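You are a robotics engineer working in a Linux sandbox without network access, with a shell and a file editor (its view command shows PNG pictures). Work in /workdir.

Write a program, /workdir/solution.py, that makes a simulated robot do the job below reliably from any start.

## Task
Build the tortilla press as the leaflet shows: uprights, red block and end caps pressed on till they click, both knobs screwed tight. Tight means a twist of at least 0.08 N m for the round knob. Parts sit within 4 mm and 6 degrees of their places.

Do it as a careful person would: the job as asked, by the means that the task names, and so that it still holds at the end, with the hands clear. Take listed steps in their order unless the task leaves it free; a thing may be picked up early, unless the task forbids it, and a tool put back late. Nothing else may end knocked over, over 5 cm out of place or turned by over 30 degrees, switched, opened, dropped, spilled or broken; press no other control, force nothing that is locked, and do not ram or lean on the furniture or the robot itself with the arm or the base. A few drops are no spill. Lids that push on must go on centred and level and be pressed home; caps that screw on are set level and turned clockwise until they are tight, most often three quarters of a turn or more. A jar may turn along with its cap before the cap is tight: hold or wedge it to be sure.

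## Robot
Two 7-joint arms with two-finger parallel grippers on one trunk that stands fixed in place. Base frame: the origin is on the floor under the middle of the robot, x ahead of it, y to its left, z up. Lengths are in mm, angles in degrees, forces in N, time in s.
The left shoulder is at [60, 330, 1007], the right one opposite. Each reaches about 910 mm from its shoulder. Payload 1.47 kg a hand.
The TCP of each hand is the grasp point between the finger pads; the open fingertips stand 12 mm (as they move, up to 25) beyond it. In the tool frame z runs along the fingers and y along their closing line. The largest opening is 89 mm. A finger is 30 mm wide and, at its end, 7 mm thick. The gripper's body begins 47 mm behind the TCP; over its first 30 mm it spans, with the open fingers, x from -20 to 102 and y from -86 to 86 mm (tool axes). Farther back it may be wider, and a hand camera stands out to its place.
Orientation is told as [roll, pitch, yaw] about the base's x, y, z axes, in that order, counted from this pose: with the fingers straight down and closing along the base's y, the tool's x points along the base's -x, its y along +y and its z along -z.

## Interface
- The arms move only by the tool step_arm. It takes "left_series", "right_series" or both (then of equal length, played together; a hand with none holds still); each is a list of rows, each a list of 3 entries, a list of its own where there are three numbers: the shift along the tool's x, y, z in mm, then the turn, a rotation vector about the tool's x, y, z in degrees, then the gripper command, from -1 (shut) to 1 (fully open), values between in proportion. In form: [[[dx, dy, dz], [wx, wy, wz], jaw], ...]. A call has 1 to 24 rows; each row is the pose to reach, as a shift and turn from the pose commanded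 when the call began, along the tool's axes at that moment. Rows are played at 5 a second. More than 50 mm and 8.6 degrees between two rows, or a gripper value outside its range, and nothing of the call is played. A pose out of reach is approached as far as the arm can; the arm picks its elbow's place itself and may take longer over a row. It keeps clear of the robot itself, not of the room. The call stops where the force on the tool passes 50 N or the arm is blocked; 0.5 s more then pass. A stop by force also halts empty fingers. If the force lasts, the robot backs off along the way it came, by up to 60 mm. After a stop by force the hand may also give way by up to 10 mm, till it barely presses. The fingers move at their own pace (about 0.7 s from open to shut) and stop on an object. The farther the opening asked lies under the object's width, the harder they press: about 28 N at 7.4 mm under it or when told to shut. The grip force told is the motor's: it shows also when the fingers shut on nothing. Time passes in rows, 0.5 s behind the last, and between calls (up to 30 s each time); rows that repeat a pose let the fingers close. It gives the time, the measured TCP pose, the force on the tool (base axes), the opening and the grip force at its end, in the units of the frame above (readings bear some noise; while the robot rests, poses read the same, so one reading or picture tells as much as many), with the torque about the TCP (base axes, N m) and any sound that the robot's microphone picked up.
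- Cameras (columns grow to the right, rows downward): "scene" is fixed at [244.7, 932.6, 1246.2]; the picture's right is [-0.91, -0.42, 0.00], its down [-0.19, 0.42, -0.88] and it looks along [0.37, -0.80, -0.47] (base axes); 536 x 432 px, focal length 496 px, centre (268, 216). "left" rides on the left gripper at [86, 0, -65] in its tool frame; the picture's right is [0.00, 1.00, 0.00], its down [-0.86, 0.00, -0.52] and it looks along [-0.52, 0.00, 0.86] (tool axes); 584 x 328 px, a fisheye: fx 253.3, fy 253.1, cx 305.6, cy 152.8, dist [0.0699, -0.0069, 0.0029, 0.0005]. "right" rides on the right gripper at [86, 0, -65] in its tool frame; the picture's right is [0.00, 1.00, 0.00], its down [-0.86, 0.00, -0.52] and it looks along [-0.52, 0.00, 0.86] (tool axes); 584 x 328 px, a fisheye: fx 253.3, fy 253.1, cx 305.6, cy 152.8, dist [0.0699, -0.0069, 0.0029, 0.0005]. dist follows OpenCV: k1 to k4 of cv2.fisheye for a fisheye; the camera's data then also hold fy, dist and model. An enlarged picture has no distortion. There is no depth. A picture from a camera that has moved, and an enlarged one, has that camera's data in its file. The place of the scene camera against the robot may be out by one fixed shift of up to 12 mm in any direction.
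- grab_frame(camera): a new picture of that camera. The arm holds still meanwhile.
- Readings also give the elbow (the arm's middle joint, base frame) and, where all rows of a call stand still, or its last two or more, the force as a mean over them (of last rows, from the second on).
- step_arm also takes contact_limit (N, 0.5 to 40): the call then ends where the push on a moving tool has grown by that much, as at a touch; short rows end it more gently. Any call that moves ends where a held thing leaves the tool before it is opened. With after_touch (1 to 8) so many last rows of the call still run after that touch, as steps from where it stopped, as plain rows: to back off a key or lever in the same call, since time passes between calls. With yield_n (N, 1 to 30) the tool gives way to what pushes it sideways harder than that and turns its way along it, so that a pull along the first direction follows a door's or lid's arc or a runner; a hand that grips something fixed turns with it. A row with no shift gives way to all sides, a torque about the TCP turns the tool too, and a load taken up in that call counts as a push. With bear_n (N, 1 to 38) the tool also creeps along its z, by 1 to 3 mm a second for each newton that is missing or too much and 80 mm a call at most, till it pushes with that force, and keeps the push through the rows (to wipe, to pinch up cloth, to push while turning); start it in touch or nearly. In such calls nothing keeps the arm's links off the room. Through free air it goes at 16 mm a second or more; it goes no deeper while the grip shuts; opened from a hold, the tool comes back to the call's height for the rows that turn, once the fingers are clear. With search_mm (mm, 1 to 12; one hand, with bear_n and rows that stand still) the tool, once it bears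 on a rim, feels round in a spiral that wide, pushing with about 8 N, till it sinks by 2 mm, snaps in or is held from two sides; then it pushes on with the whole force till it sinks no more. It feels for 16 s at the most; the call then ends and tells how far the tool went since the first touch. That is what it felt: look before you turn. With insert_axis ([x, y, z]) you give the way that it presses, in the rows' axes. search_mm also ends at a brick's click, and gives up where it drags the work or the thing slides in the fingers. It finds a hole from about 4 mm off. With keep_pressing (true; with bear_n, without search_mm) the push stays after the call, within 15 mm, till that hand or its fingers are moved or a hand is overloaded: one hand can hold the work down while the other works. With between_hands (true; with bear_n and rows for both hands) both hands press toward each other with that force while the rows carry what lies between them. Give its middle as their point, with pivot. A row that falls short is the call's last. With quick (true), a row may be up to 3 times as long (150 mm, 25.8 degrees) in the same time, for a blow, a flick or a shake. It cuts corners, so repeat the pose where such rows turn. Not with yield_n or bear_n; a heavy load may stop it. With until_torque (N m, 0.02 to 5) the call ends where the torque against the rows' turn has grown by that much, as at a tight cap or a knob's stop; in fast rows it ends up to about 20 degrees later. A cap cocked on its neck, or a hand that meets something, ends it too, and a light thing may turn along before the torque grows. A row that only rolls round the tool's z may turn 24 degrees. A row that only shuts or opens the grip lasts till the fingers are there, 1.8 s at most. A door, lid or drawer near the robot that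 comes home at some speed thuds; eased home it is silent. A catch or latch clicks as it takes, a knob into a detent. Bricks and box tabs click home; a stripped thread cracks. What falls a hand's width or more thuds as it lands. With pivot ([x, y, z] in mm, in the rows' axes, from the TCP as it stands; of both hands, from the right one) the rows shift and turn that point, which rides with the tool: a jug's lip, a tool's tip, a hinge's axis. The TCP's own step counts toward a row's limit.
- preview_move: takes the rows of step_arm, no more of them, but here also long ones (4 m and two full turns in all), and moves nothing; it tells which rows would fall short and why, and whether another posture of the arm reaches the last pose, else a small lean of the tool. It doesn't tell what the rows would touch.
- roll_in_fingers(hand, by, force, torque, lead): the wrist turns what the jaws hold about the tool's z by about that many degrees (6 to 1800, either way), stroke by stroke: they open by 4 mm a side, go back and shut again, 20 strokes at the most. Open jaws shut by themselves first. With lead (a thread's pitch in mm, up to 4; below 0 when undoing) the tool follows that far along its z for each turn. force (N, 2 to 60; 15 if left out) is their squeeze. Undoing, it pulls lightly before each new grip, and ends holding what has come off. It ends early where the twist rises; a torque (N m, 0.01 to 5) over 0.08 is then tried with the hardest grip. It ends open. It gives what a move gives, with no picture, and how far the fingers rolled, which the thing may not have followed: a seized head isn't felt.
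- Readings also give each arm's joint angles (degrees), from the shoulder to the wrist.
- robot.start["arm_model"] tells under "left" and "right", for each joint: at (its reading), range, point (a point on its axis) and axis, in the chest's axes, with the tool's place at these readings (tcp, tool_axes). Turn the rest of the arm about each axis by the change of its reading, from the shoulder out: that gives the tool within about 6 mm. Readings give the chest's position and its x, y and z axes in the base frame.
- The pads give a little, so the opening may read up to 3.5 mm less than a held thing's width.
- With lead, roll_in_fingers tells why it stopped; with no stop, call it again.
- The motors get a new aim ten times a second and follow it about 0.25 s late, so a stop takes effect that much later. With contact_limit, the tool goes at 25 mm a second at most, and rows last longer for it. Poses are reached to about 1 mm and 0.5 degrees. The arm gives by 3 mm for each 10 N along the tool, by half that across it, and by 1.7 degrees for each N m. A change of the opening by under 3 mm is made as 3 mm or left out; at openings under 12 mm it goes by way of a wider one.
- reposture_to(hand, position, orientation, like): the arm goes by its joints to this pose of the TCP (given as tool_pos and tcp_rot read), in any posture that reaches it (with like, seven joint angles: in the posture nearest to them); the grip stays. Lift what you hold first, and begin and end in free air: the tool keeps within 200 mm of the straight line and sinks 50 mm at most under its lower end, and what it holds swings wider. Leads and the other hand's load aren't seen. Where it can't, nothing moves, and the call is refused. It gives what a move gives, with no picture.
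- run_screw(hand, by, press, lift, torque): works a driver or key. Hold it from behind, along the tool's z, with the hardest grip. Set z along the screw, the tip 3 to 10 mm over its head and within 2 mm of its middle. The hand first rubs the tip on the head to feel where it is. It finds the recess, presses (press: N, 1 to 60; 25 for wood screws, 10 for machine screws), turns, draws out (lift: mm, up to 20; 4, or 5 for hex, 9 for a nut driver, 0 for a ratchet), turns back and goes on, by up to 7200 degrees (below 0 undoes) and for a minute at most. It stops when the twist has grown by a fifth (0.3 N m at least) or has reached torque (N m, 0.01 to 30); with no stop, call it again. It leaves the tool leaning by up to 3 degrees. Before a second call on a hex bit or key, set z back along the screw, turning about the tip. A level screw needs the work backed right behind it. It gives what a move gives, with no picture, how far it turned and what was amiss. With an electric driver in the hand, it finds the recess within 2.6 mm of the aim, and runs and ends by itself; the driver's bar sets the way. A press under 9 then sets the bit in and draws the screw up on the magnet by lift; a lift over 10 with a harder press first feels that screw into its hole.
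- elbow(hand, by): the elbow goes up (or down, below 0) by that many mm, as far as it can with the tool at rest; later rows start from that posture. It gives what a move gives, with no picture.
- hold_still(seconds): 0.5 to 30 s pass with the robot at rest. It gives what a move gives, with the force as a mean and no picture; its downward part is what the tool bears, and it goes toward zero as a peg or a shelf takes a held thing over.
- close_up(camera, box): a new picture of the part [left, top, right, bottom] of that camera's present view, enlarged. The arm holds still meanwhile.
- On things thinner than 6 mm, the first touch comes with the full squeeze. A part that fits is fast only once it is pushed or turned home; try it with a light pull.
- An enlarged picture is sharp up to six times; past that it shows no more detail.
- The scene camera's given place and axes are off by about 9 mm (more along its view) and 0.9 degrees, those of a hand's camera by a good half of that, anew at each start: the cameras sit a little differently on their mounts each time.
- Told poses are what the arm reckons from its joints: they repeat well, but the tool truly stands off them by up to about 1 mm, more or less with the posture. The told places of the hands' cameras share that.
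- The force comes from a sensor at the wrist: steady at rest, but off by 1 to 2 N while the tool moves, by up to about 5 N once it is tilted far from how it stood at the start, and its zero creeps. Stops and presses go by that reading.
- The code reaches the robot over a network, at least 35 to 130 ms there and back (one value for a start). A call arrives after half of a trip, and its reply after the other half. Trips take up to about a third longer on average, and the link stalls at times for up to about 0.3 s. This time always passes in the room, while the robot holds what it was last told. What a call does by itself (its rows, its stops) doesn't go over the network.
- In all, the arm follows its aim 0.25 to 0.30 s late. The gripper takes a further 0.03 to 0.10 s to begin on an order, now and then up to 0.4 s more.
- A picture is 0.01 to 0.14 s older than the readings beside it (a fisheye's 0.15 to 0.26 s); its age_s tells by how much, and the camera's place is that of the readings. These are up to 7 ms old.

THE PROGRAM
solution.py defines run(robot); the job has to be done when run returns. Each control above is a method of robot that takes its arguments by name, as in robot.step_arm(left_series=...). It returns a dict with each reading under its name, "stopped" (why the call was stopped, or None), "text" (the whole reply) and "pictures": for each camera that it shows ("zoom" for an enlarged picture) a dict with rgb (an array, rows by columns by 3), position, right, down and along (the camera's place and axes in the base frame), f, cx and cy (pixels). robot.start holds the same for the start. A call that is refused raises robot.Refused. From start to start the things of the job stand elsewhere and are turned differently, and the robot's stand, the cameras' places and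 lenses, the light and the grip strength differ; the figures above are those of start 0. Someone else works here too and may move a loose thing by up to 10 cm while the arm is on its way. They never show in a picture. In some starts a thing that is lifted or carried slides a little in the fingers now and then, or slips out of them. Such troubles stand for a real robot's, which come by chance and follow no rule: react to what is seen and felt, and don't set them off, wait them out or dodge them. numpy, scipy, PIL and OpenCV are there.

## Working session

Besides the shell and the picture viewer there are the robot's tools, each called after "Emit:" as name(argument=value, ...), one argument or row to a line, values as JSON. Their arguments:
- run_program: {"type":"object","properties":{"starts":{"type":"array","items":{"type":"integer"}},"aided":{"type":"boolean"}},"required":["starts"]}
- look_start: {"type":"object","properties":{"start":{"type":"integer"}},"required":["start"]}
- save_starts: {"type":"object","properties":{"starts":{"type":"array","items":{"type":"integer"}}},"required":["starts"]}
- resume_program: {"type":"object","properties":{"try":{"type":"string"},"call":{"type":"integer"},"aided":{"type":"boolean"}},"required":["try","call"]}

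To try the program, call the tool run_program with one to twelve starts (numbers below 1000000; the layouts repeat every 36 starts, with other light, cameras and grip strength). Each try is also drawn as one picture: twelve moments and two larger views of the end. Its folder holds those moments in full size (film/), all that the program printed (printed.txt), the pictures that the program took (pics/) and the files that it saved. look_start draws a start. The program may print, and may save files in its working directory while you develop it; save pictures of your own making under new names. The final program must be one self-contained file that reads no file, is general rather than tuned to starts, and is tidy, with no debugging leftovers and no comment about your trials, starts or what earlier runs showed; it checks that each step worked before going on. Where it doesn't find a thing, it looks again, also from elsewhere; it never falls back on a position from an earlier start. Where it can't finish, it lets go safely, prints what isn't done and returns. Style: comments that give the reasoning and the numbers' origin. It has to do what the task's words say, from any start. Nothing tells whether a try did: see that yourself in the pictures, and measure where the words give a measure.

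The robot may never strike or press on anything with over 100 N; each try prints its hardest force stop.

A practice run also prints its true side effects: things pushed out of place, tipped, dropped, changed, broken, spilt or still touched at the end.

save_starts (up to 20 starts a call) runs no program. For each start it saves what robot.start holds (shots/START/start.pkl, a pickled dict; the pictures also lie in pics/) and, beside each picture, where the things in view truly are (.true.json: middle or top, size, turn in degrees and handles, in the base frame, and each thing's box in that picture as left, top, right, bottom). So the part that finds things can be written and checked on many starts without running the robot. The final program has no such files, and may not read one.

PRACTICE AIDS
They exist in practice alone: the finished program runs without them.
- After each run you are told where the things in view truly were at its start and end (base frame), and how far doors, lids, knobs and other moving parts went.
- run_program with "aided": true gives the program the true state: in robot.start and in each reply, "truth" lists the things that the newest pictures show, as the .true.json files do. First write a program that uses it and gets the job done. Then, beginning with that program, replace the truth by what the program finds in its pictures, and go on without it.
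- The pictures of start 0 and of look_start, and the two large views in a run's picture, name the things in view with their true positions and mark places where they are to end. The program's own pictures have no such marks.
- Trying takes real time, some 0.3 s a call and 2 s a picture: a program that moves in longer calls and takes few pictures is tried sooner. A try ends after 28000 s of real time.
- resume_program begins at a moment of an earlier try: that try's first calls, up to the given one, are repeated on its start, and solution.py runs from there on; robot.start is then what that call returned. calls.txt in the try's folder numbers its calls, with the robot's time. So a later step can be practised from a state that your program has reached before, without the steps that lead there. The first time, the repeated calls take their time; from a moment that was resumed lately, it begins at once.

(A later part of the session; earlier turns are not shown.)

```bash
cd /workdir; ls; wc -l src/*; free -m
```

```text
dev
pics
runs
shots
solution.py
src
start0
    93 src/a_geom.py
   125 src/b_shape.py
   245 src/c_parts.py
   229 src/d_vision.py
   226 src/e_arm.py
   157 src/f_bench.py
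   196 src/g_plan.py
   242 src/h_find.py
   629 src/i_hands.py
    95 src/j_base.py
   256 src/k_job.py
  2493 total
               total        used        free      shared  buff/cache   available
Mem:            3984         341        3674          13         185        3643
Swap:              0           0           0
```

```bash
cd /workdir; cat src/g_plan.py; cat /tmp/t2.py
```

```text
# ----------------------------------------------------------------------------
# Choosing a grasp, and a place to lay a part down where one grasp will not do
# ----------------------------------------------------------------------------
LEAN_LIMIT = 62     # beyond this the wrist comes down to the table
REGRASP_COST = 5    # all costs are about 1 for what is a little awkward
APPROACH = 36.0     # the fingers come and go along their length over this distance


class Grasps:
    """All ways to hold a shape, as tool poses in its frame; [k, t] is way k on its twin t."""

    def __init__(self, shape):
        tools, self.widths, costs, contacts = [], [], [], []
        for axis, width, points in shape.holds:
            tip = tip_reach(width)
            pad = np.array([(x, width / 2 - 1.2, tip - z) for x in np.arange(-13.5, 14, 3) for z in np.arange(1.5, 39, 3)])
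            balls = hand_balls(width + 8)
            sides = (1,) if shape is KNOB else (1, -1)      # a knob's twins hold the other side already
            for point, a, past, side in itertools.product(points, range(0, 360, 15), (-6, -3, 0, 3, 6.5, 12, 18), sides):
                z = turn(axis, a) @ np.roll(axis, 1)
                G = pose(point + (past - tip) * z, np.array([np.cross(side * axis, z), side * axis, z]).T)
                touching = apply(G, pad[shape.distance(apply(G, pad)) < 0] * (1, 0, 1))
                area = 9 * len(touching)
                if area < 80 or (shape.distance(apply(G, balls[:, :3])) - balls[:, 3] - 4 * balls[:, 4]).min() < 3:
                    continue
                contact = touching.mean(0)
                # Two pads of 28 N at a friction of 0.5 hold 28 N mm for each mm that the contact spreads.
                spread = np.linalg.norm(touching - contact, axis=1).mean()
                strain = 0.01 * shape.grams * (np.linalg.norm(contact - shape.middle) + 5) / (28 * spread)
                tools.append(G), self.widths.append(width), contacts.append(apply(inv(G), contact))
                costs.append(250 / area + 4 * strain)
        self.tools = np.array(shape.twins)[None] @ np.array(tools)[:, None]
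        self.widths, self.costs, self.contacts = np.array(self.widths), np.array(costs), np.array(contacts)


grasps_of = functools.cache(Grasps)


def lean(tools):
    return np.degrees(np.arccos(np.clip(-tools[..., 2, 2], -1, 1)))


def arm_cost(arm, tools, lean_limit=LEAN_LIMIT):
    """Grows as the hand leans, the arm nears its full length or folds up, and the last joint nears its stop."""
    stretch, roll, wrist = arm.posture(tools)
    cost = (lean(tools) / 45) ** 2 + (np.maximum(stretch - 0.86, 0) / 0.06) ** 2 + (np.maximum(0.5 - stretch, 0) / 0.1) ** 2
    cost += (np.maximum(np.abs(roll) - 120, 0) / 40) ** 2
    cost += (np.maximum(-arm.sign * wrist[..., 1] - 0.5 * (wrist[..., 0] - 250), 0) / 80) ** 2     # across the trunk
    cost += (np.maximum(290 - np.hypot(wrist[..., 0], 0.7 * wrist[..., 1]), 0) / 25) ** 2           # close before it
    if arm.other.busy:  # seen from above, the two arms have to stay apart from the shoulders to the hands
        def outline(arm, tools):
            hub = tools[..., :2, 3] - WRIST_BACK * tools[..., :2, 2]
            return hub[..., None, :] + np.linspace(0, 0.7, 6)[:, None] * (arm.shoulder[:2] - hub)[..., None, :]

        apart = np.linalg.norm(outline(arm, tools)[..., None, :] - outline(arm.other, arm.other.pose), axis=-1).min((-1, -2))
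        cost += (np.maximum(210 - apart, 0) / 20) ** 2
    return np.where((lean(tools) > lean_limit) | (stretch > 0.965) | (stretch < 0.36), np.inf, cost)


def hand_cost(bench, arm, tools, widths, play, thing, lean_limit=LEAN_LIMIT, way_in=None):
    """The cost of each tool pose with the fingers open by play round the thing, and of getting there
    along the fingers. The thing itself is left out; with way_in, the shut hand also comes that way."""
    cost = arm_cost(arm, tools, lean_limit)
    if way_in is not None:
        cost = np.maximum(cost, arm_cost(arm, pose(-way_in) @ tools, lean_limit))
    for width in np.unique(widths):
        room = np.full(len(tools), FAR)
        moves = [(width, 0 * Z, 0), (width + play, 0 * Z, 0), (width + play, 0 * Z, APPROACH / 2), (width + play, 0 * Z, APPROACH)]
        for opening, offset, back in moves + ([] if way_in is None else [(width, -way_in, 0)]):
            left = np.flatnonzero((widths == width) & np.isfinite(cost) & (room > 1.5))
            if len(left):
                there = pose(offset) @ tools[left] @ pose((0, 0, -back))
                room[left] = np.minimum(room[left], bench.hand_room(arm, there, opening, [thing]))
        cost += np.where(widths != width, 0, np.where(room > 1.5, 2.5 / np.maximum(room, 1), np.inf))
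    return cost


class Goal:
    """A pose for a part, the way in which it gets there, how far the hand may lean there,
    and the point of the part that the hand's camera should see meanwhile."""

    def __init__(self, T, way_in=-20 * Z, lean_limit=LEAN_LIMIT, watch=None):
        self.T, self.way_in, self.lean_limit, self.watch = T, way_in, lean_limit, watch

    def costs(self, bench, arm, thing, tools, widths):
        """For tool poses in the part's frame, with a last axis for its twins."""
        stack, widths = (self.T @ tools).reshape(-1, 4, 4), np.repeat(widths, tools.shape[-3])
        cost = hand_cost(bench, arm, stack, widths, RELEASE_PLAY, thing, self.lean_limit, self.way_in)
        if self.watch is not None:
            sight = np.einsum("nji,nj->ni", stack[:, :3, :3], apply(self.T, self.watch) - stack[:, :3, 3]) - CAMERA_MOUNT[:3, 3]
            off_axis = np.abs(np.degrees(np.arctan2(-sight[:, 0], sight[:, 2])) - 32)     # it sees from -5 to 68 degrees
            cost += np.minimum((np.maximum(off_axis - 32, 0) / 5) ** 2, 4)
            spot, eyes = apply(self.T, self.watch) - self.way_in, (stack @ CAMERA_MOUNT)[:, :3, 3] - self.way_in
            cost += 2 * ~in_sight(eyes, spot, bench.screens([thing], spot))
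        return cost.reshape(tools.shape[:-2])


RELEASE_PLAY = 9


def resting(shape, up, yaw, spot):
    """The pose of a shape that lies on a spot with its direction up pointing upward."""
    R = turn(Z, yaw) @ aligning(up, Z)
    return pose(np.r_[spot[:2] - (R @ shape.middle)[:2], spot[2] - (shape.corners @ R.T)[:, 2].min()], R)


def free_spot(bench, thing):
    """The roomiest flat place for a part, on the base's disc, a board or the table between them."""
    spots = [bench.press[:3, 3]]
    for board in bench.every(PLATE_BOARD, LEVER_BOARD):
        inset = min(thing.shape.radius, 70) + 5
        spots += [apply(board.T, (x, y, 0)) for x in np.linspace(inset - 165, 165 - inset, 9)
                  for y in np.linspace(inset - 120, 120 - inset, 7)]
    spots = np.array(spots)
    flats = bench.every(PLATE_BOARD, LEVER_BOARD, BASE)
    room = bench.room(spots + 15 * Z, flats + [thing], table=False) - thing.shape.radius
    for board in flats:
        for low, high in board.shape.boxes[1:]:
            room = np.minimum(room, np.linalg.norm(spots - apply(board.T, (low + high) / 2), axis=1) - 25 - thing.shape.radius)
    # Both the part's own side and a point 540 mm ahead, where a hand can lean every way, are near.
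    handy = vec(540, np.clip(thing.middle[1], -330, 330), 0)
    return spots[np.argmax(np.minimum(room, 60) - 0.15 * np.linalg.norm((spots - handy)[:, :2], axis=1))]


def stopovers(bench, thing):
    """The poses in which a part can be laid on the free spot. A long one may fit there only some ways round."""
    shape, spot = thing.shape, free_spot(bench, thing)
    poses = np.array([resting(shape, up, yaw, spot) for up in shape.rests
                      for yaw in (range(0, 360, 30) if abs(up[2]) < 1 or len(shape.twins) < 24 else [0])])
    room = bench.room(apply_each(poses, shape.samples[::2, :3]) + 5 * Z, [thing]).min(1)
    return [Goal(T) for T in poses[room >= min(room.max(), 3)]]


def pick_options(bench, arm, thing, skew):
    """For each way to hold the thing: the cost of taking it so, the tool pose and the opening to come with.
    skew turns the hand out of true, about the vertical and about the level line along the pads;
    the shutting fingers then turn the part, which lets the arm reach a part that lies across, far away."""
    grasps = grasps_of(thing.shape)
    count, twins = grasps.tools.shape[:2]
    tools, widths = (thing.T @ grasps.tools).reshape(-1, 4, 4), np.repeat(grasps.widths, twins)
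    plays = [(16, 0), (9, 1.5)]
    if any(skew):
        contacts = np.einsum("nij,nj->ni", tools[:, :3, :3], np.repeat(grasps.contacts, twins, 0)) + tools[:, :3, 3]
        R = turn(Z, skew[0]) @ turn(unit(np.cross(Z, tools[:, :3, 1])), skew[1])
        tools[:, :3, 3] = contacts + np.einsum("nij,nj->ni", R, tools[:, :3, 3] - contacts)
        tools[:, :3, :3] = R @ tools[:, :3, :3]
        plays = [(14 + 0.75 * abs(skew[0]) + 0.3 * abs(skew[1]), 2 + 0.1 * abs(skew[0]) + 0.2 * abs(skew[1]))]
    costs = np.array([hand_cost(bench, arm, tools, widths, play, thing) + extra for play, extra in plays])
    best = costs.min(0).reshape(count, twins).argmin(1) + twins * np.arange(count)
    openings = widths + np.array(plays)[costs.argmin(0), 0]
    return costs.min(0)[best] + grasps.costs, tools[best], openings[best], grasps.tools.reshape(-1, 4, 4)[best]


class Plan:
    def __init__(self, cost, arm, thing, tool, opening, grasp, width, goal):
        self.cost, self.arm, self.thing, self.opening, self.width, self.goal = cost, arm, thing, opening, width, goal
        self.tool = inv(thing.T) @ tool     # where the tool goes, in the part's frame
        self.in_hand = inv(grasp)           # where the part then is, in the tool frame


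def plan_move(bench, arms, things, goal, shun=(), stops=True):
    """The cheapest first move of one of the things toward the goal, with up to two stopovers; or None.
    shun: tool poses that have failed."""
    grasps = grasps_of(things[0].shape)
    picks = functools.cache(functools.partial(pick_options, bench))

    def place_costs(place, thing):
        return np.array([place.costs(bench, arm, thing, grasps.tools, grasps.widths).min(1) for arm in arms])

    def cheapest(things, targets, skews):
        plans = []
        for thing, (a, arm), skew in itertools.product(things, enumerate(arms), skews):
            cost, tools, openings, holds = picks(arm, thing, skew)
            for failed in shun:     # a trace over 2.9 is a turn of under 18 degrees
                cost = cost + 6 * (np.einsum("nij,ij->n", tools[:, :3, :3], failed[:3, :3]) > 2.9)
            for place, costs, rest in targets:
                k = np.argmin(cost + costs[a])
                plans.append(Plan(cost[k] + costs[a, k] + rest, arm, thing, tools[k], openings[k], holds[k], grasps.widths[k], place))
        return min(plans, key=lambda plan: plan.cost)

    direct = (goal, place_costs(goal, things[0] if len(things) == 1 else None), 0)
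    plan = cheapest(things, [direct], [(0, 0)])
    if plan.cost > REGRASP_COST + 4 and stops:
        thing = min(things, key=lambda thing: (min(picks(arm, thing, (0, 0))[0].min() for arm in arms), thing.middle[0]))
        places = stopovers(bench, thing)
        costs = np.array([place_costs(place, thing) for place in places])
        rest = (costs + direct[1] + grasps.costs).min((1, 2)) + REGRASP_COST
        hops = np.array([(costs + c + grasps.costs).min((1, 2)) for c in costs]) + REGRASP_COST
        targets = [direct, *zip(places, costs, np.minimum(rest, (hops + rest).min(1)))]
        plan = min(plan, cheapest([thing], targets, [(0, 0)]), key=lambda plan: plan.cost)
        if not np.isfinite(plan.cost) or arm_cost(plan.arm, plan.thing.T @ plan.tool) > 4:
            skews = list(itertools.product((0, -12, 12, -24, 24), (0, -10, 10)))
            plan = min(plan, cheapest([thing], targets, skews), key=lambda plan: plan.cost)
    return plan if np.isfinite(plan.cost) else None
exec(open('/workdir/dev/lib.py').read())
link,bench=offline(sorted(glob.glob('runs/027_start1/cp_*'))[-1])
k,=bench.loose(KNOB); print(pp(k.T))
goal=Goal(bench.press@shifted(SEATS[KNOB][1],6*Z),-12*Z,32,0*Z); g=grasps_of(KNOB); print(g.tools.shape)
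for arm in link.arms:
    c,tools,_,_=pick_options(bench,arm,k,(0,0)); ok=np.isfinite(c); print(arm.side,'pick',sorted(set(np.round(lean(tools[ok])))), c.min())
print(free_spot(bench,k))
for p in stopovers(bench,k)[:4]:
    for arm in link.arms:
        c=p.costs(bench,arm,k,g.tools,g.widths).min(1); ok=np.isfinite(c); print(pp(p.T),arm.side,sorted(set(np.round(np.degrees(np.arccos(np.clip(-g.tools[ok,0,2,2],-1,1)))).astype(int).tolist())))
for _ in range(3):
    t0=time.time(); plan=plan_move(bench,link.arms,[k],goal)
    print(plan and (plan.arm.side,round(plan.cost,1),pp(k.T@plan.tool),plan.width,plan.goal is goal,pp(plan.goal.T),lean(plan.goal.T@inv(plan.in_hand)).round()),time.time()-t0)
    if not plan or plan.goal is goal: break
    k.T=plan.goal.T
```

```bash
cd /workdir; cat src/c_parts.py; cat src/f_bench.py
```

```text
# ----------------------------------------------------------------------------
# The kit. All sizes were measured on enlarged pictures of the parts.
# The press frame lies in the middle of the base's top, x toward the tall posts.
# As the leaflet shows, the pins go in along +y, from the side of the plate's stud.
# ----------------------------------------------------------------------------
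BASE_HEIGHT = 34.0
MORTISE_DEPTH = 22.0
HINGE_X = 105.0                 # the cheeks stand at -105, the posts at +105
CHEEK_Y, POST_Y = 32.0, 25.0    # middles of the mortises
PLATE_HINGE_Z, LEVER_HINGE_Z = 27.2, 71.2


def kit_part(shape, colour, symmetry, rests, holds, grams, perches=()):
    """symmetry: how many turns about z leave it the same. rests: its directions that can point up
    while it lies safely; perches: those in which it may be found, but is not to be set down.
    holds: (closing axis, width, points to grip about) for the fingers."""
    shape.colour, shape.rests, shape.perches, shape.holds, shape.grams = colour, rests, perches, holds, grams
    shape.twins = [pose(rotation=turn(Z, 360 * k / symmetry)) for k in range(symmetry)]
    return shape.done()


def make_base():
    s = Shape("base", 5)
    s.box((-140, -85, -BASE_HEIGHT), (140, 85, 0), weight=0.6)
    for x, y in ((-HINGE_X, CHEEK_Y), (-HINGE_X, -CHEEK_Y), (HINGE_X, POST_Y), (HINGE_X, -POST_Y)):
        for side in (-1, 1):
            s.line(vec(x - 18.4, y + side * 9.4, 0), vec(x + 18.4, y + side * 9.4, 0), Z, -side * FLAT * Y, 0, 2, HOLE)
            s.line(vec(x + side * 18.4, y - 9.4, 0), vec(x + side * 18.4, y + 9.4, 0), Z, -side * FLAT * X, 0, 2, HOLE)
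    s.ring(vec(0, 0, 0.2), Z, 68, FLAT)
    for a in range(0, 360, 30):
        s.spot("pale", turn(Z, a) @ vec(55, 0, 0), Z)
    return kit_part(s, "wood", 1, [Z], [], 1000)


def make_upright(name, length, hole_z):
    """Origin in the middle; the hole is at the +z end and runs along y."""
    s = Shape(name, 3)
    s.box((-18, -9, -length / 2), (18, 9, length / 2), 1.0, colour="brown")
    for side in (-1, 1):
        s.hole(vec(0, side * 9, hole_z + MORTISE_DEPTH - length / 2), side * Y, 5.9)
    # Held 45 mm or more over its foot, it can go 10 mm into the mortise with the fingers clear.
    points = [vec(0, 0, z - length / 2) for z in np.arange(length - 12, 20, -11)]
    perches = [Z, -Z, turn(Z, 30) @ Y, turn(Z, -30) @ Y]     # on end, or propped on the edge of a board
    return kit_part(s, "brown", 2, [Y, X], [(X, 36, points), (Y, 18, points)], 0.42 * length, perches)


def add_stud(s, x, y, z):
    s.rod(x, y, z, z + 11, 3, kind=METAL, colour="steel")
    s.ring(vec(x, y, z + 11), Z, 3, rounding=0.6, kind=METAL)
    s.spot("steel", vec(x, y, z + 11), Z, 6)


def make_plate():
    """Origin in the middle of the underside; the rib's tongue points along -x."""
    s = Shape("plate", 5)
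    s.box((-75, -75, 0), (75, 75, 14), 0.5, colour="wood")
    s.box((-120, -22, 14), (60, 22, 38), 0.7, colour="wood")
    s.hole(vec(-15, 0, 38), Z, 5.4, 2)
    for side in (-1, 1):
        s.hole(vec(-HINGE_X, side * 22, PLATE_HINGE_Z), side * Y, 5.7)
    add_stud(s, 45, -53, 14)
    # Slab and rib together balance at x = -11.
    return kit_part(s, "wood", 1, [Z], [(Y, 44, [vec(-11, 0, 26)])], 300)


def make_lever():
    """Origin in the middle of the bar; the hole is at the +x end."""
    s = Shape("lever", 5)
    s.box((-127.5, -15, -13), (127.5, 15, 13), 1.0, colour="wood")
    for side in (-1, 1):
        s.hole(vec(112.5, side * 15, 0), side * Y, 5.9)
    add_stud(s, -110.3, 0, 13)
    points = [vec(x, 0, 0) for x in (0, -20, 20)]
    return kit_part(s, "wood", 1, [Z], [(Y, 30, points), (Z, 26, points)], 120, [Y, -Y])


def make_block():
    """Origin at the root of its peg. It can balance on the peg, or tip over it to one side."""
    s = Shape("block", 3)
    s.box((-28, -16, 0), (28, 16, 20), 1.0, colour="red")
    s.rod(0, 0, -13, 0, 5, 0.5)
    perches = [Z, turn(X, -48) @ Z, turn(Y, 29) @ Z]
    holds = [(Y, 32, [vec(x, 0, 10) for x in (0, -14, 14)]), (X, 56, [vec(0, 0, 10)])]
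    return kit_part(s, "red", 2, [-Z, Y, X], holds, 25, perches)


def make_pin(name, length):
    """Origin under the head; the shaft runs along +z."""
    s = Shape(name, 2.5)
    s.box((-10, -10, -16), (10, 10, 0), 1.5, colour="black")
    s.rod(0, 0, 0, length, 5, kind=METAL, colour="steel")
    s.ring(vec(0, 0, length), Z, 5, rounding=1, weight=2, kind=METAL)
    points = [vec(0, 0, z) for z in (-10, -14, -18, -22)]
    return kit_part(s, "black", 4, [X], [(X, 20, points)], 60)


def make_cap():
    """Origin at the mouth of its bore; the body lies along +z."""
    s = Shape("cap", 2)
    s.box((-10, -10, 0), (10, 10, 18), 1.0, colour="red")
    s.hole(vec(0, 0, 0), -Z, 5.5)
    points = [vec(0, 0, z) for z in (10, 14, 18, 22)]
    return kit_part(s, "red", 4, [X, Z, -Z], [(X, 20, points)], 8)


def make_knob():
    """Origin at the mouth of its thread. On its side it leans on head and foot, 17 degrees off level."""
    s = Shape("knob", 2)
    s.rod(0, 0, 0, 15, 9, colour="brown")
    s.rod(0, 0, 19, 30, 15, colour="brown")
    s.rods[-1] = (vec(0, 0, 24.5), 15, 7.5)     # the solid head includes its cone and its rounded top
    s.ring(vec(0, 0, 0), -Z, 9)
    s.ring(vec(0, 0, 19), -Z, 15)
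    s.ring(vec(0, 0, 32), Z, 15, rounding=3)
    s.hole(vec(0, 0, 0), -Z, 3.3, 0.5)
    s.spot("brown", vec(0, 0, 32), Z, 4)
    # Held with a corner of the pads, it can be taken and laid down by a hand that leans far.
    holds = [(X, width, [vec(0, y, z) for y in (0, -9, 9)]) for width, z in ((30, 25), (18, 7))]
    return kit_part(s, "brown", 24, [Z, -Z, turn(X, -73) @ Z], holds, 10)


def make_board(name, fittings):
    """A 330 x 240 mm tray, origin in the middle of its top, with its low frames and rests."""
    s = Shape(name, 8)
    s.box((-165, -120, -10), (165, 120, 0), 1.0)
    for x, y in itertools.product(np.linspace(-150, 150, 7), np.linspace(-105, 105, 5)):
        s.spot("yellow", vec(x, y, 0), Z)
    for x, y, length, width, height in fittings:
        s.box((x - length / 2, y - width / 2, 0), (x + length / 2, y + width / 2, height), weight=2)
    return kit_part(s, "yellow", 1, [Z], [], 0)


def make_leaflet():
    """An A3 card that leans back by 27 degrees; z runs up along it from the middle of its lower edge."""
    s = Shape("leaflet", 12)
    s.box((0, -210, 0), (3, 210, 297), weight=0)
    s.line(vec(0, -210, 0), vec(0, 210, 0), -X, -Z)
    for side in (-1, 1):    # only its lower part is in the pictures that look down on the table
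        s.line(vec(0, side * 210, 0), vec(0, side * 210, 110), -X, side * Y, weight=2)
    for y in np.linspace(-200, 200, 11):
        s.spot("pale", vec(0, y, 5), -X)
        s.spot("pale", vec(0, y, 14), -X)
        s.spot("tinted", vec(-12, y, -6), -X, 2)    # the table before it
    return kit_part(s, "pale", 1, [turn(Y, -27) @ Z], [], 0)


def make_clutter():
    """A column of space over a spot where gloves or a cloth lie; they are about 100 mm high."""
    s = Shape("clutter")
    s.box((-20, -20, 0), (20, 20, 100), weight=0)
    return kit_part(s, "gaudy", 1, [Z], [], 0)


LEAFLET, CLUTTER = make_leaflet(), make_clutter()
BASE, PLATE, LEVER, BLOCK, CAP, KNOB = make_base(), make_plate(), make_lever(), make_block(), make_cap(), make_knob()
CHEEK = make_upright("cheek", 68, PLATE_HINGE_Z)
POST = make_upright("post", 112, LEVER_HINGE_Z)
LONG_PIN, SHORT_PIN = make_pin("long pin", 94), make_pin("short pin", 80)
PLATE_BOARD = make_board("plate board", [(-125, 5, 28, 45, 10), (-125, 75, 28, 45, 10), (90, -87, 56, 32, 16)])
LEVER_BOARD = make_board("lever board", [(130, 88, 28, 45, 10), (130, 19, 28, 45, 10),
                                         (27, 88, 7, 28, 5), (26, 34, 7, 28, 5)])

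KIT = {PLATE: 1, LEVER: 1, LONG_PIN: 1, SHORT_PIN: 1, POST: 2, CHEEK: 2, BLOCK: 1, KNOB: 2, CAP: 2}    # largest first

# Where each part belongs, in the press frame.
ALONG_PIN = turn(X, -90)
SEATS = {CHEEK: [pose((-HINGE_X, y, 34 - MORTISE_DEPTH)) for y in (CHEEK_Y, -CHEEK_Y)],
         POST: [pose((HINGE_X, y, 56 - MORTISE_DEPTH)) for y in (POST_Y, -POST_Y)],
         PLATE: [pose()],
         LONG_PIN: [pose((-HINGE_X, -CHEEK_Y - 9, PLATE_HINGE_Z), ALONG_PIN)],
         BLOCK: [pose((-15, 0, 38))],
         LEVER: [pose((HINGE_X - 112.5, 0, LEVER_HINGE_Z))],
         SHORT_PIN: [pose((HINGE_X, -POST_Y - 9, LEVER_HINGE_Z), ALONG_PIN)],
         CAP: [pose((HINGE_X, POST_Y + 9, LEVER_HINGE_Z), ALONG_PIN), pose((-HINGE_X, CHEEK_Y + 9, PLATE_HINGE_Z), ALONG_PIN)],
         KNOB: [pose((45, -53, 14)), pose((HINGE_X - 112.5 - 110.3, 0, LEVER_HINGE_Z + 13))]}
HINGES = {PLATE: vec(-HINGE_X, 0, PLATE_HINGE_Z), LEVER: vec(112.5, 0, 0)}     # in their own frames
# How far from its seat each part begins to enter; the pins do so by their length.
ENTRY = {CHEEK: MORTISE_DEPTH, POST: MORTISE_DEPTH, PLATE: 32, LEVER: 32, BLOCK: 13, CAP: 12, KNOB: 11}


# ----------------------------------------------------------------------------
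# The hand, in the tool frame, measured on pictures from the other hand
# ----------------------------------------------------------------------------
CAMERA_MOUNT = pose((86, 0, -65), np.array([Y, unit(vec(-0.855, 0, -0.519)), unit(vec(-0.519, 0, 0.855))]).T)
FULL_OPENING = 88.8


def tip_reach(opening):
    """How far the fingertips stand beyond the TCP: they swing on 55 mm links."""
    return np.sqrt(55 ** 2 - (opening / 2 - 8.9) ** 2) - 30


def knuckle(opening):
    """(y, z) of the outer corner of a finger's linkage."""
    table = (0, 22, 53, 89)
    return np.interp(opening, table, (52, 63, 76, 87)), np.interp(opening, table, (-37, -43, -52, -68))


def hand_shape(opening, whole=False):
    """The parts of the hand that stand in its own camera's view; or the whole of it, with camera and wrist."""
    s, half, tip = Shape("hand"), opening / 2, tip_reach(opening)
    for side in (-1, 1):
        for x, y0, y1, z0, z1 in ((15, 0, 7, -40, 0), (8, 7, 13, -45, -7), (14, 3, 20, -75, -39), (12, 15, 45, -75, -48)):
            low, high = sorted((side * (half + y0), side * (half + y1)))
            s.box((-x, low, tip + z0), (x, high, tip + z1), weight=0)
    s.box((-25, -55, -150), (19, 55, -49), weight=0)
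    if whole:
        s.box((-30, -55, -150), (30, 55, -52), weight=0)
        s.box((70, -18, -95), (110, 18, -52), weight=0)
        s.box((-55, -20, -150), (80, 20, -88), weight=0)
        s.box((-42, -42, -330), (42, 42, -150), weight=0)
    return s.done()


def make_fingertips():
    """The outline of the open pads as the hand's own camera sees it: the tip and the far side of each."""
    s, half, tip = Shape("fingertips", 1.5), FULL_OPENING / 2, tip_reach(FULL_OPENING) - 2.1
    for side in (-1, 1):
        s.line(vec(-10, side * half, tip), vec(10, side * half, tip), -side * Y, -FLAT * Z, kind=HOLE)
        s.line(vec(-14.5, side * half, tip - 5), vec(-14.5, side * half, tip - 22), -side * Y, FLAT * X, kind=HOLE)
        s.box((-14, side * (half + 3) - 2, tip - 40), (14, side * (half + 3) + 2, tip - 1), weight=0)
    return s.done()


FINGERTIPS = make_fingertips()


def hand_balls(opening):
    """The hand as balls: x, y, z, radius, and the share of a safety margin that each needs.
    The pads are known best and have to come closest."""
    half, tip = opening / 2, tip_reach(opening)
    corner_y, corner_z = knuckle(opening)
    finger = [(x, half + 3.5, tip - z, 3.5, 0) for x in (-11.5, -4, 4, 11.5) for z in (3.5, 11, 19, 27, 36)]
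    finger += [(0, half + 6.5, tip - z, 6.5, 0.1) for z in (13, 22, 31, 40)]
    finger += [(x, half + y, tip - z, 7.5, 0.2) for x in (-6, 6) for y, z in ((12, 46), (21, 53), (29, 60))]
    finger += [(0, corner_y - 8, corner_z - 2, 9, 0.4), (0, (corner_y + half + 21) / 2, (corner_z + tip - 62) / 2, 9, 0.4)]
    balls = finger + [(x, -y, z, r, share) for x, y, z, r, share in finger]
    balls += [(x, y, -59, 13, 0.4) for x in (-8, 15) for y in (-40, -20, 0, 20, 40)]
    balls += [(0, y, z, r, 1) for y in (-25, 0, 25) for z, r in ((-85, 30), (-120, 36))]
    balls += [(-43, 0, z, 20, 1) for z in (-112, -138)]
    balls += [(90, 0, -72, 21, 0.6), (68, 0, -94, 11, 1), (50, 0, -108, 11, 1)]
    balls += [(0, 0, z, 43, 1) for z in (-160, -195, -230, -260)]
    return np.array(balls)


# ----------------------------------------------------------------------------
# The bench: what lies where, and how much room it leaves
# ----------------------------------------------------------------------------
FAR = 60.0      # room beyond this many mm is of no interest
FLAT_THINGS = (PLATE_BOARD, LEVER_BOARD, CLUTTER)
MARGIN = 12.0   # kept round the bulky parts of the hand, which are modelled roughly


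class Thing:
    def __init__(self, shape, T):
        self.shape, self.T = shape, T
        self.seat = None    # its pose in the press frame, once it is mounted
        self.sure = False   # whether it has been seen from near by to lie so

    @property
    def middle(self):
        return apply(self.T, self.shape.middle)


class Bench:
    def __init__(self):
        self.things, self.table = [], 0.0
        self.phantoms = []      # shapes and places that a near look did not bear out

    def every(self, *shapes):
        return [thing for thing in self.things if thing.shape in shapes]

    def loose(self, shape):
        return [thing for thing in self.every(shape) if thing.seat is None]

    @property
    def mounted(self):
        return [thing for thing in self.things if thing.seat is not None]

    @property
    def frame(self):
        """The base and the uprights in it: they stand rigidly together, while the other parts have play."""
        return [thing for thing in self.mounted if thing.shape in (BASE, CHEEK, POST)]

    @property
    def press(self):
        """The press frame."""
        return self.every(BASE)[0].T

    @press.setter
    def press(self, T):
        for thing in self.mounted:
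            thing.T = T @ thing.seat

    def screens(self, skip, near):
        """The things that may hide something near a point from a camera above."""
        return [(thing.shape, thing.T) for thing in self.things if thing not in skip and thing.shape not in FLAT_THINGS
                and np.linalg.norm(thing.middle - near) < thing.shape.radius + 190]

    def room(self, points, skip=(), table=True):
        """How far each point is from the nearest thing."""
        flat = points.reshape(-1, 3)
        room = flat[:, 2] - self.table if table else np.full(len(flat), 2 * FAR)
        for thing in self.things:
            if thing not in skip:
                corners = apply(thing.T, thing.shape.corners)
                near = np.flatnonzero(((flat > corners.min(0) - 2 * FAR) & (flat < corners.max(0) + 2 * FAR)).all(1))
                room[near] = np.minimum(room[near], thing.shape.distance(apply(inv(thing.T), flat[near])))
        return room.reshape(points.shape[:-1])

    def hand_room(self, arm, tools, opening, skip=(), now=False):
        """The least room round the hand and its wrist, for a stack of tool poses.
        The other hand counts if it is at work, or if the move is to be made now."""
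        balls = hand_balls(opening)
        points = np.concatenate([apply_each(tools, balls[:, :3]), arm.posture(tools)[2][:, None]], 1)
        radii = np.r_[balls[:, 3] + MARGIN * balls[:, 4], WRIST_RADIUS + MARGIN]
        room = self.room(points, skip) - radii
        if now or arm.other.busy:
            for ball in arm.other.balls():
                room = np.minimum(room, np.linalg.norm(points - ball[:3], axis=-1) - ball[3] - radii)
        return np.minimum(room.min(1), FAR)

    def path_room(self, arm, poses):
        """The least room round the hand and what it holds, along a path."""
        tools, skip = np.array(poses), [arm.held]
        room = self.hand_room(arm, tools, max(arm.opening, arm.asked_opening), skip, now=True).min()
        if arm.held:
            outline = apply(arm.in_hand, np.r_[arm.held.shape.corners, arm.held.shape.samples[::3, :3]])
            room = min(room, self.room(apply_each(tools, outline), skip).min())
        return room


def ways(bench, arm, T):
    """Free paths to T: near by, straight there; else up, across and down, as low as leaves 25 mm of room,
    with the hand twisting the short way round or the long one."""
    start = arm.pose
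    distance, turning = gap(T, start)
    straight = line_poses(start, T, 15, 5)
    ends = min(bench.path_room(arm, [start]), bench.path_room(arm, [T]))
    if distance < 160 and turning < 30 and bench.path_room(arm, straight) > min(ends - 1, 20):
        yield line_poses(start, T, 45)
    (twist, swing), (last_twist, last_swing) = twist_and_swing(start[:3, :3]), twist_and_swing(T[:3, :3])
    short = wrap(last_twist - twist)
    # A far move stays 130 mm up, over things that may have been moved or missed.
    lowest = max(start[2, 3], T[2, 3], bench.table + 130 * (distance > 200))
    for by in sorted((short, short - 360 * np.sign(short)), key=lambda by: (abs(arm.roll - by) > 190, abs(by))):
        count = int(max(distance / 40, np.hypot(by, np.linalg.norm(last_swing - swing)) / 7.5) + 1)
        level = [pose(start[:3, 3] + s * (T - start)[:3, 3], hand_rotation(twist + s * by, swing + s * (last_swing - swing)))
                 for s in np.linspace(0, 1, count + 1)]
        for height in lowest + np.arange(0, 330, 30):
            across = [arm.within_reach(shifted(P, (height - P[2, 3]) * Z)) for P in level]
            if bench.path_room(arm, across) > 25:
                yield line_poses(start, across[0], 45)[:-1] + across + line_poses(across[-1], T, 45)
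                break


def unwind(bench, arm, T):
    """Takes the arm by its joints to an easy posture over T. The tool may then sink by 50 mm and stray sideways,
    so this is done well above everything; and in steps, if it would stray too far."""
    def raised(P):
        return arm.within_reach(shifted(P, max(bench.table + 240 - P[2, 3], 0) * Z))

    log("unwind", arm.side, arm.reading("joint angles"), bool(arm.held))  # DEBUG
    easy = arm.angles_for(T)
    if easy is None:
        raise Trouble(f"the {arm.side} arm has no posture for its place")
    arm.move(raised(arm.pose))
    first = arm.reading("joint angles")
    if not arm.reposture(raised(T), easy):
        for angles in np.linspace(first, easy, int(np.abs(easy - first).max() / 45) + 2)[1:]:
            if bench.path_room(arm, [raised(arm.tool_at(angles))]) > 40:
                arm.reposture(raised(arm.tool_at(angles)), angles)


def travel(bench, arm, T, then=None):
    """Takes the tool to T, in a posture that also lets it go on to a further pose, with some turn to spare."""
    further = [] if then is None else [then @ pose(rotation=turn(Z, spare)) for spare in (0, 5, -5)]
    for unwound in (False, True):
        if unwound:
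            unwind(bench, arm, T)
        elif arm.contorted and not arm.held and gap(T, arm.pose)[0] > 160:
            continue
        for poses in ways(bench, arm, T):
            if arm.reaches(poses + further):
                stopped = arm.follow(poses)
                if stopped:
                    raise Trouble(f"the {arm.side} hand was stopped on its way: {stopped}")
                if max(gap(arm.pose, T)) < 6 and not (further and arm.contorted and not arm.held and not unwound):
                    return
                log("travel: short", gap(arm.pose, T), arm.reading("joint angles"))  # DEBUG
                break
    raise Trouble(f"the {arm.side} hand finds no way to its place")


def park(bench, arm):
    """Takes a hand out to its own side, clear of the other arm's work."""
    place = vec(360, arm.sign * 470, bench.table + 290)
    if np.linalg.norm(arm.pose[:3, 3] - place) > 30:
        options = np.array([pose(place, hand_rotation(twist)) for twist in range(0, 360, 10)])
        travel(bench, arm, options[np.argmin(np.abs(arm.posture(options)[1] - np.clip(arm.roll, -110, 110)))])
```

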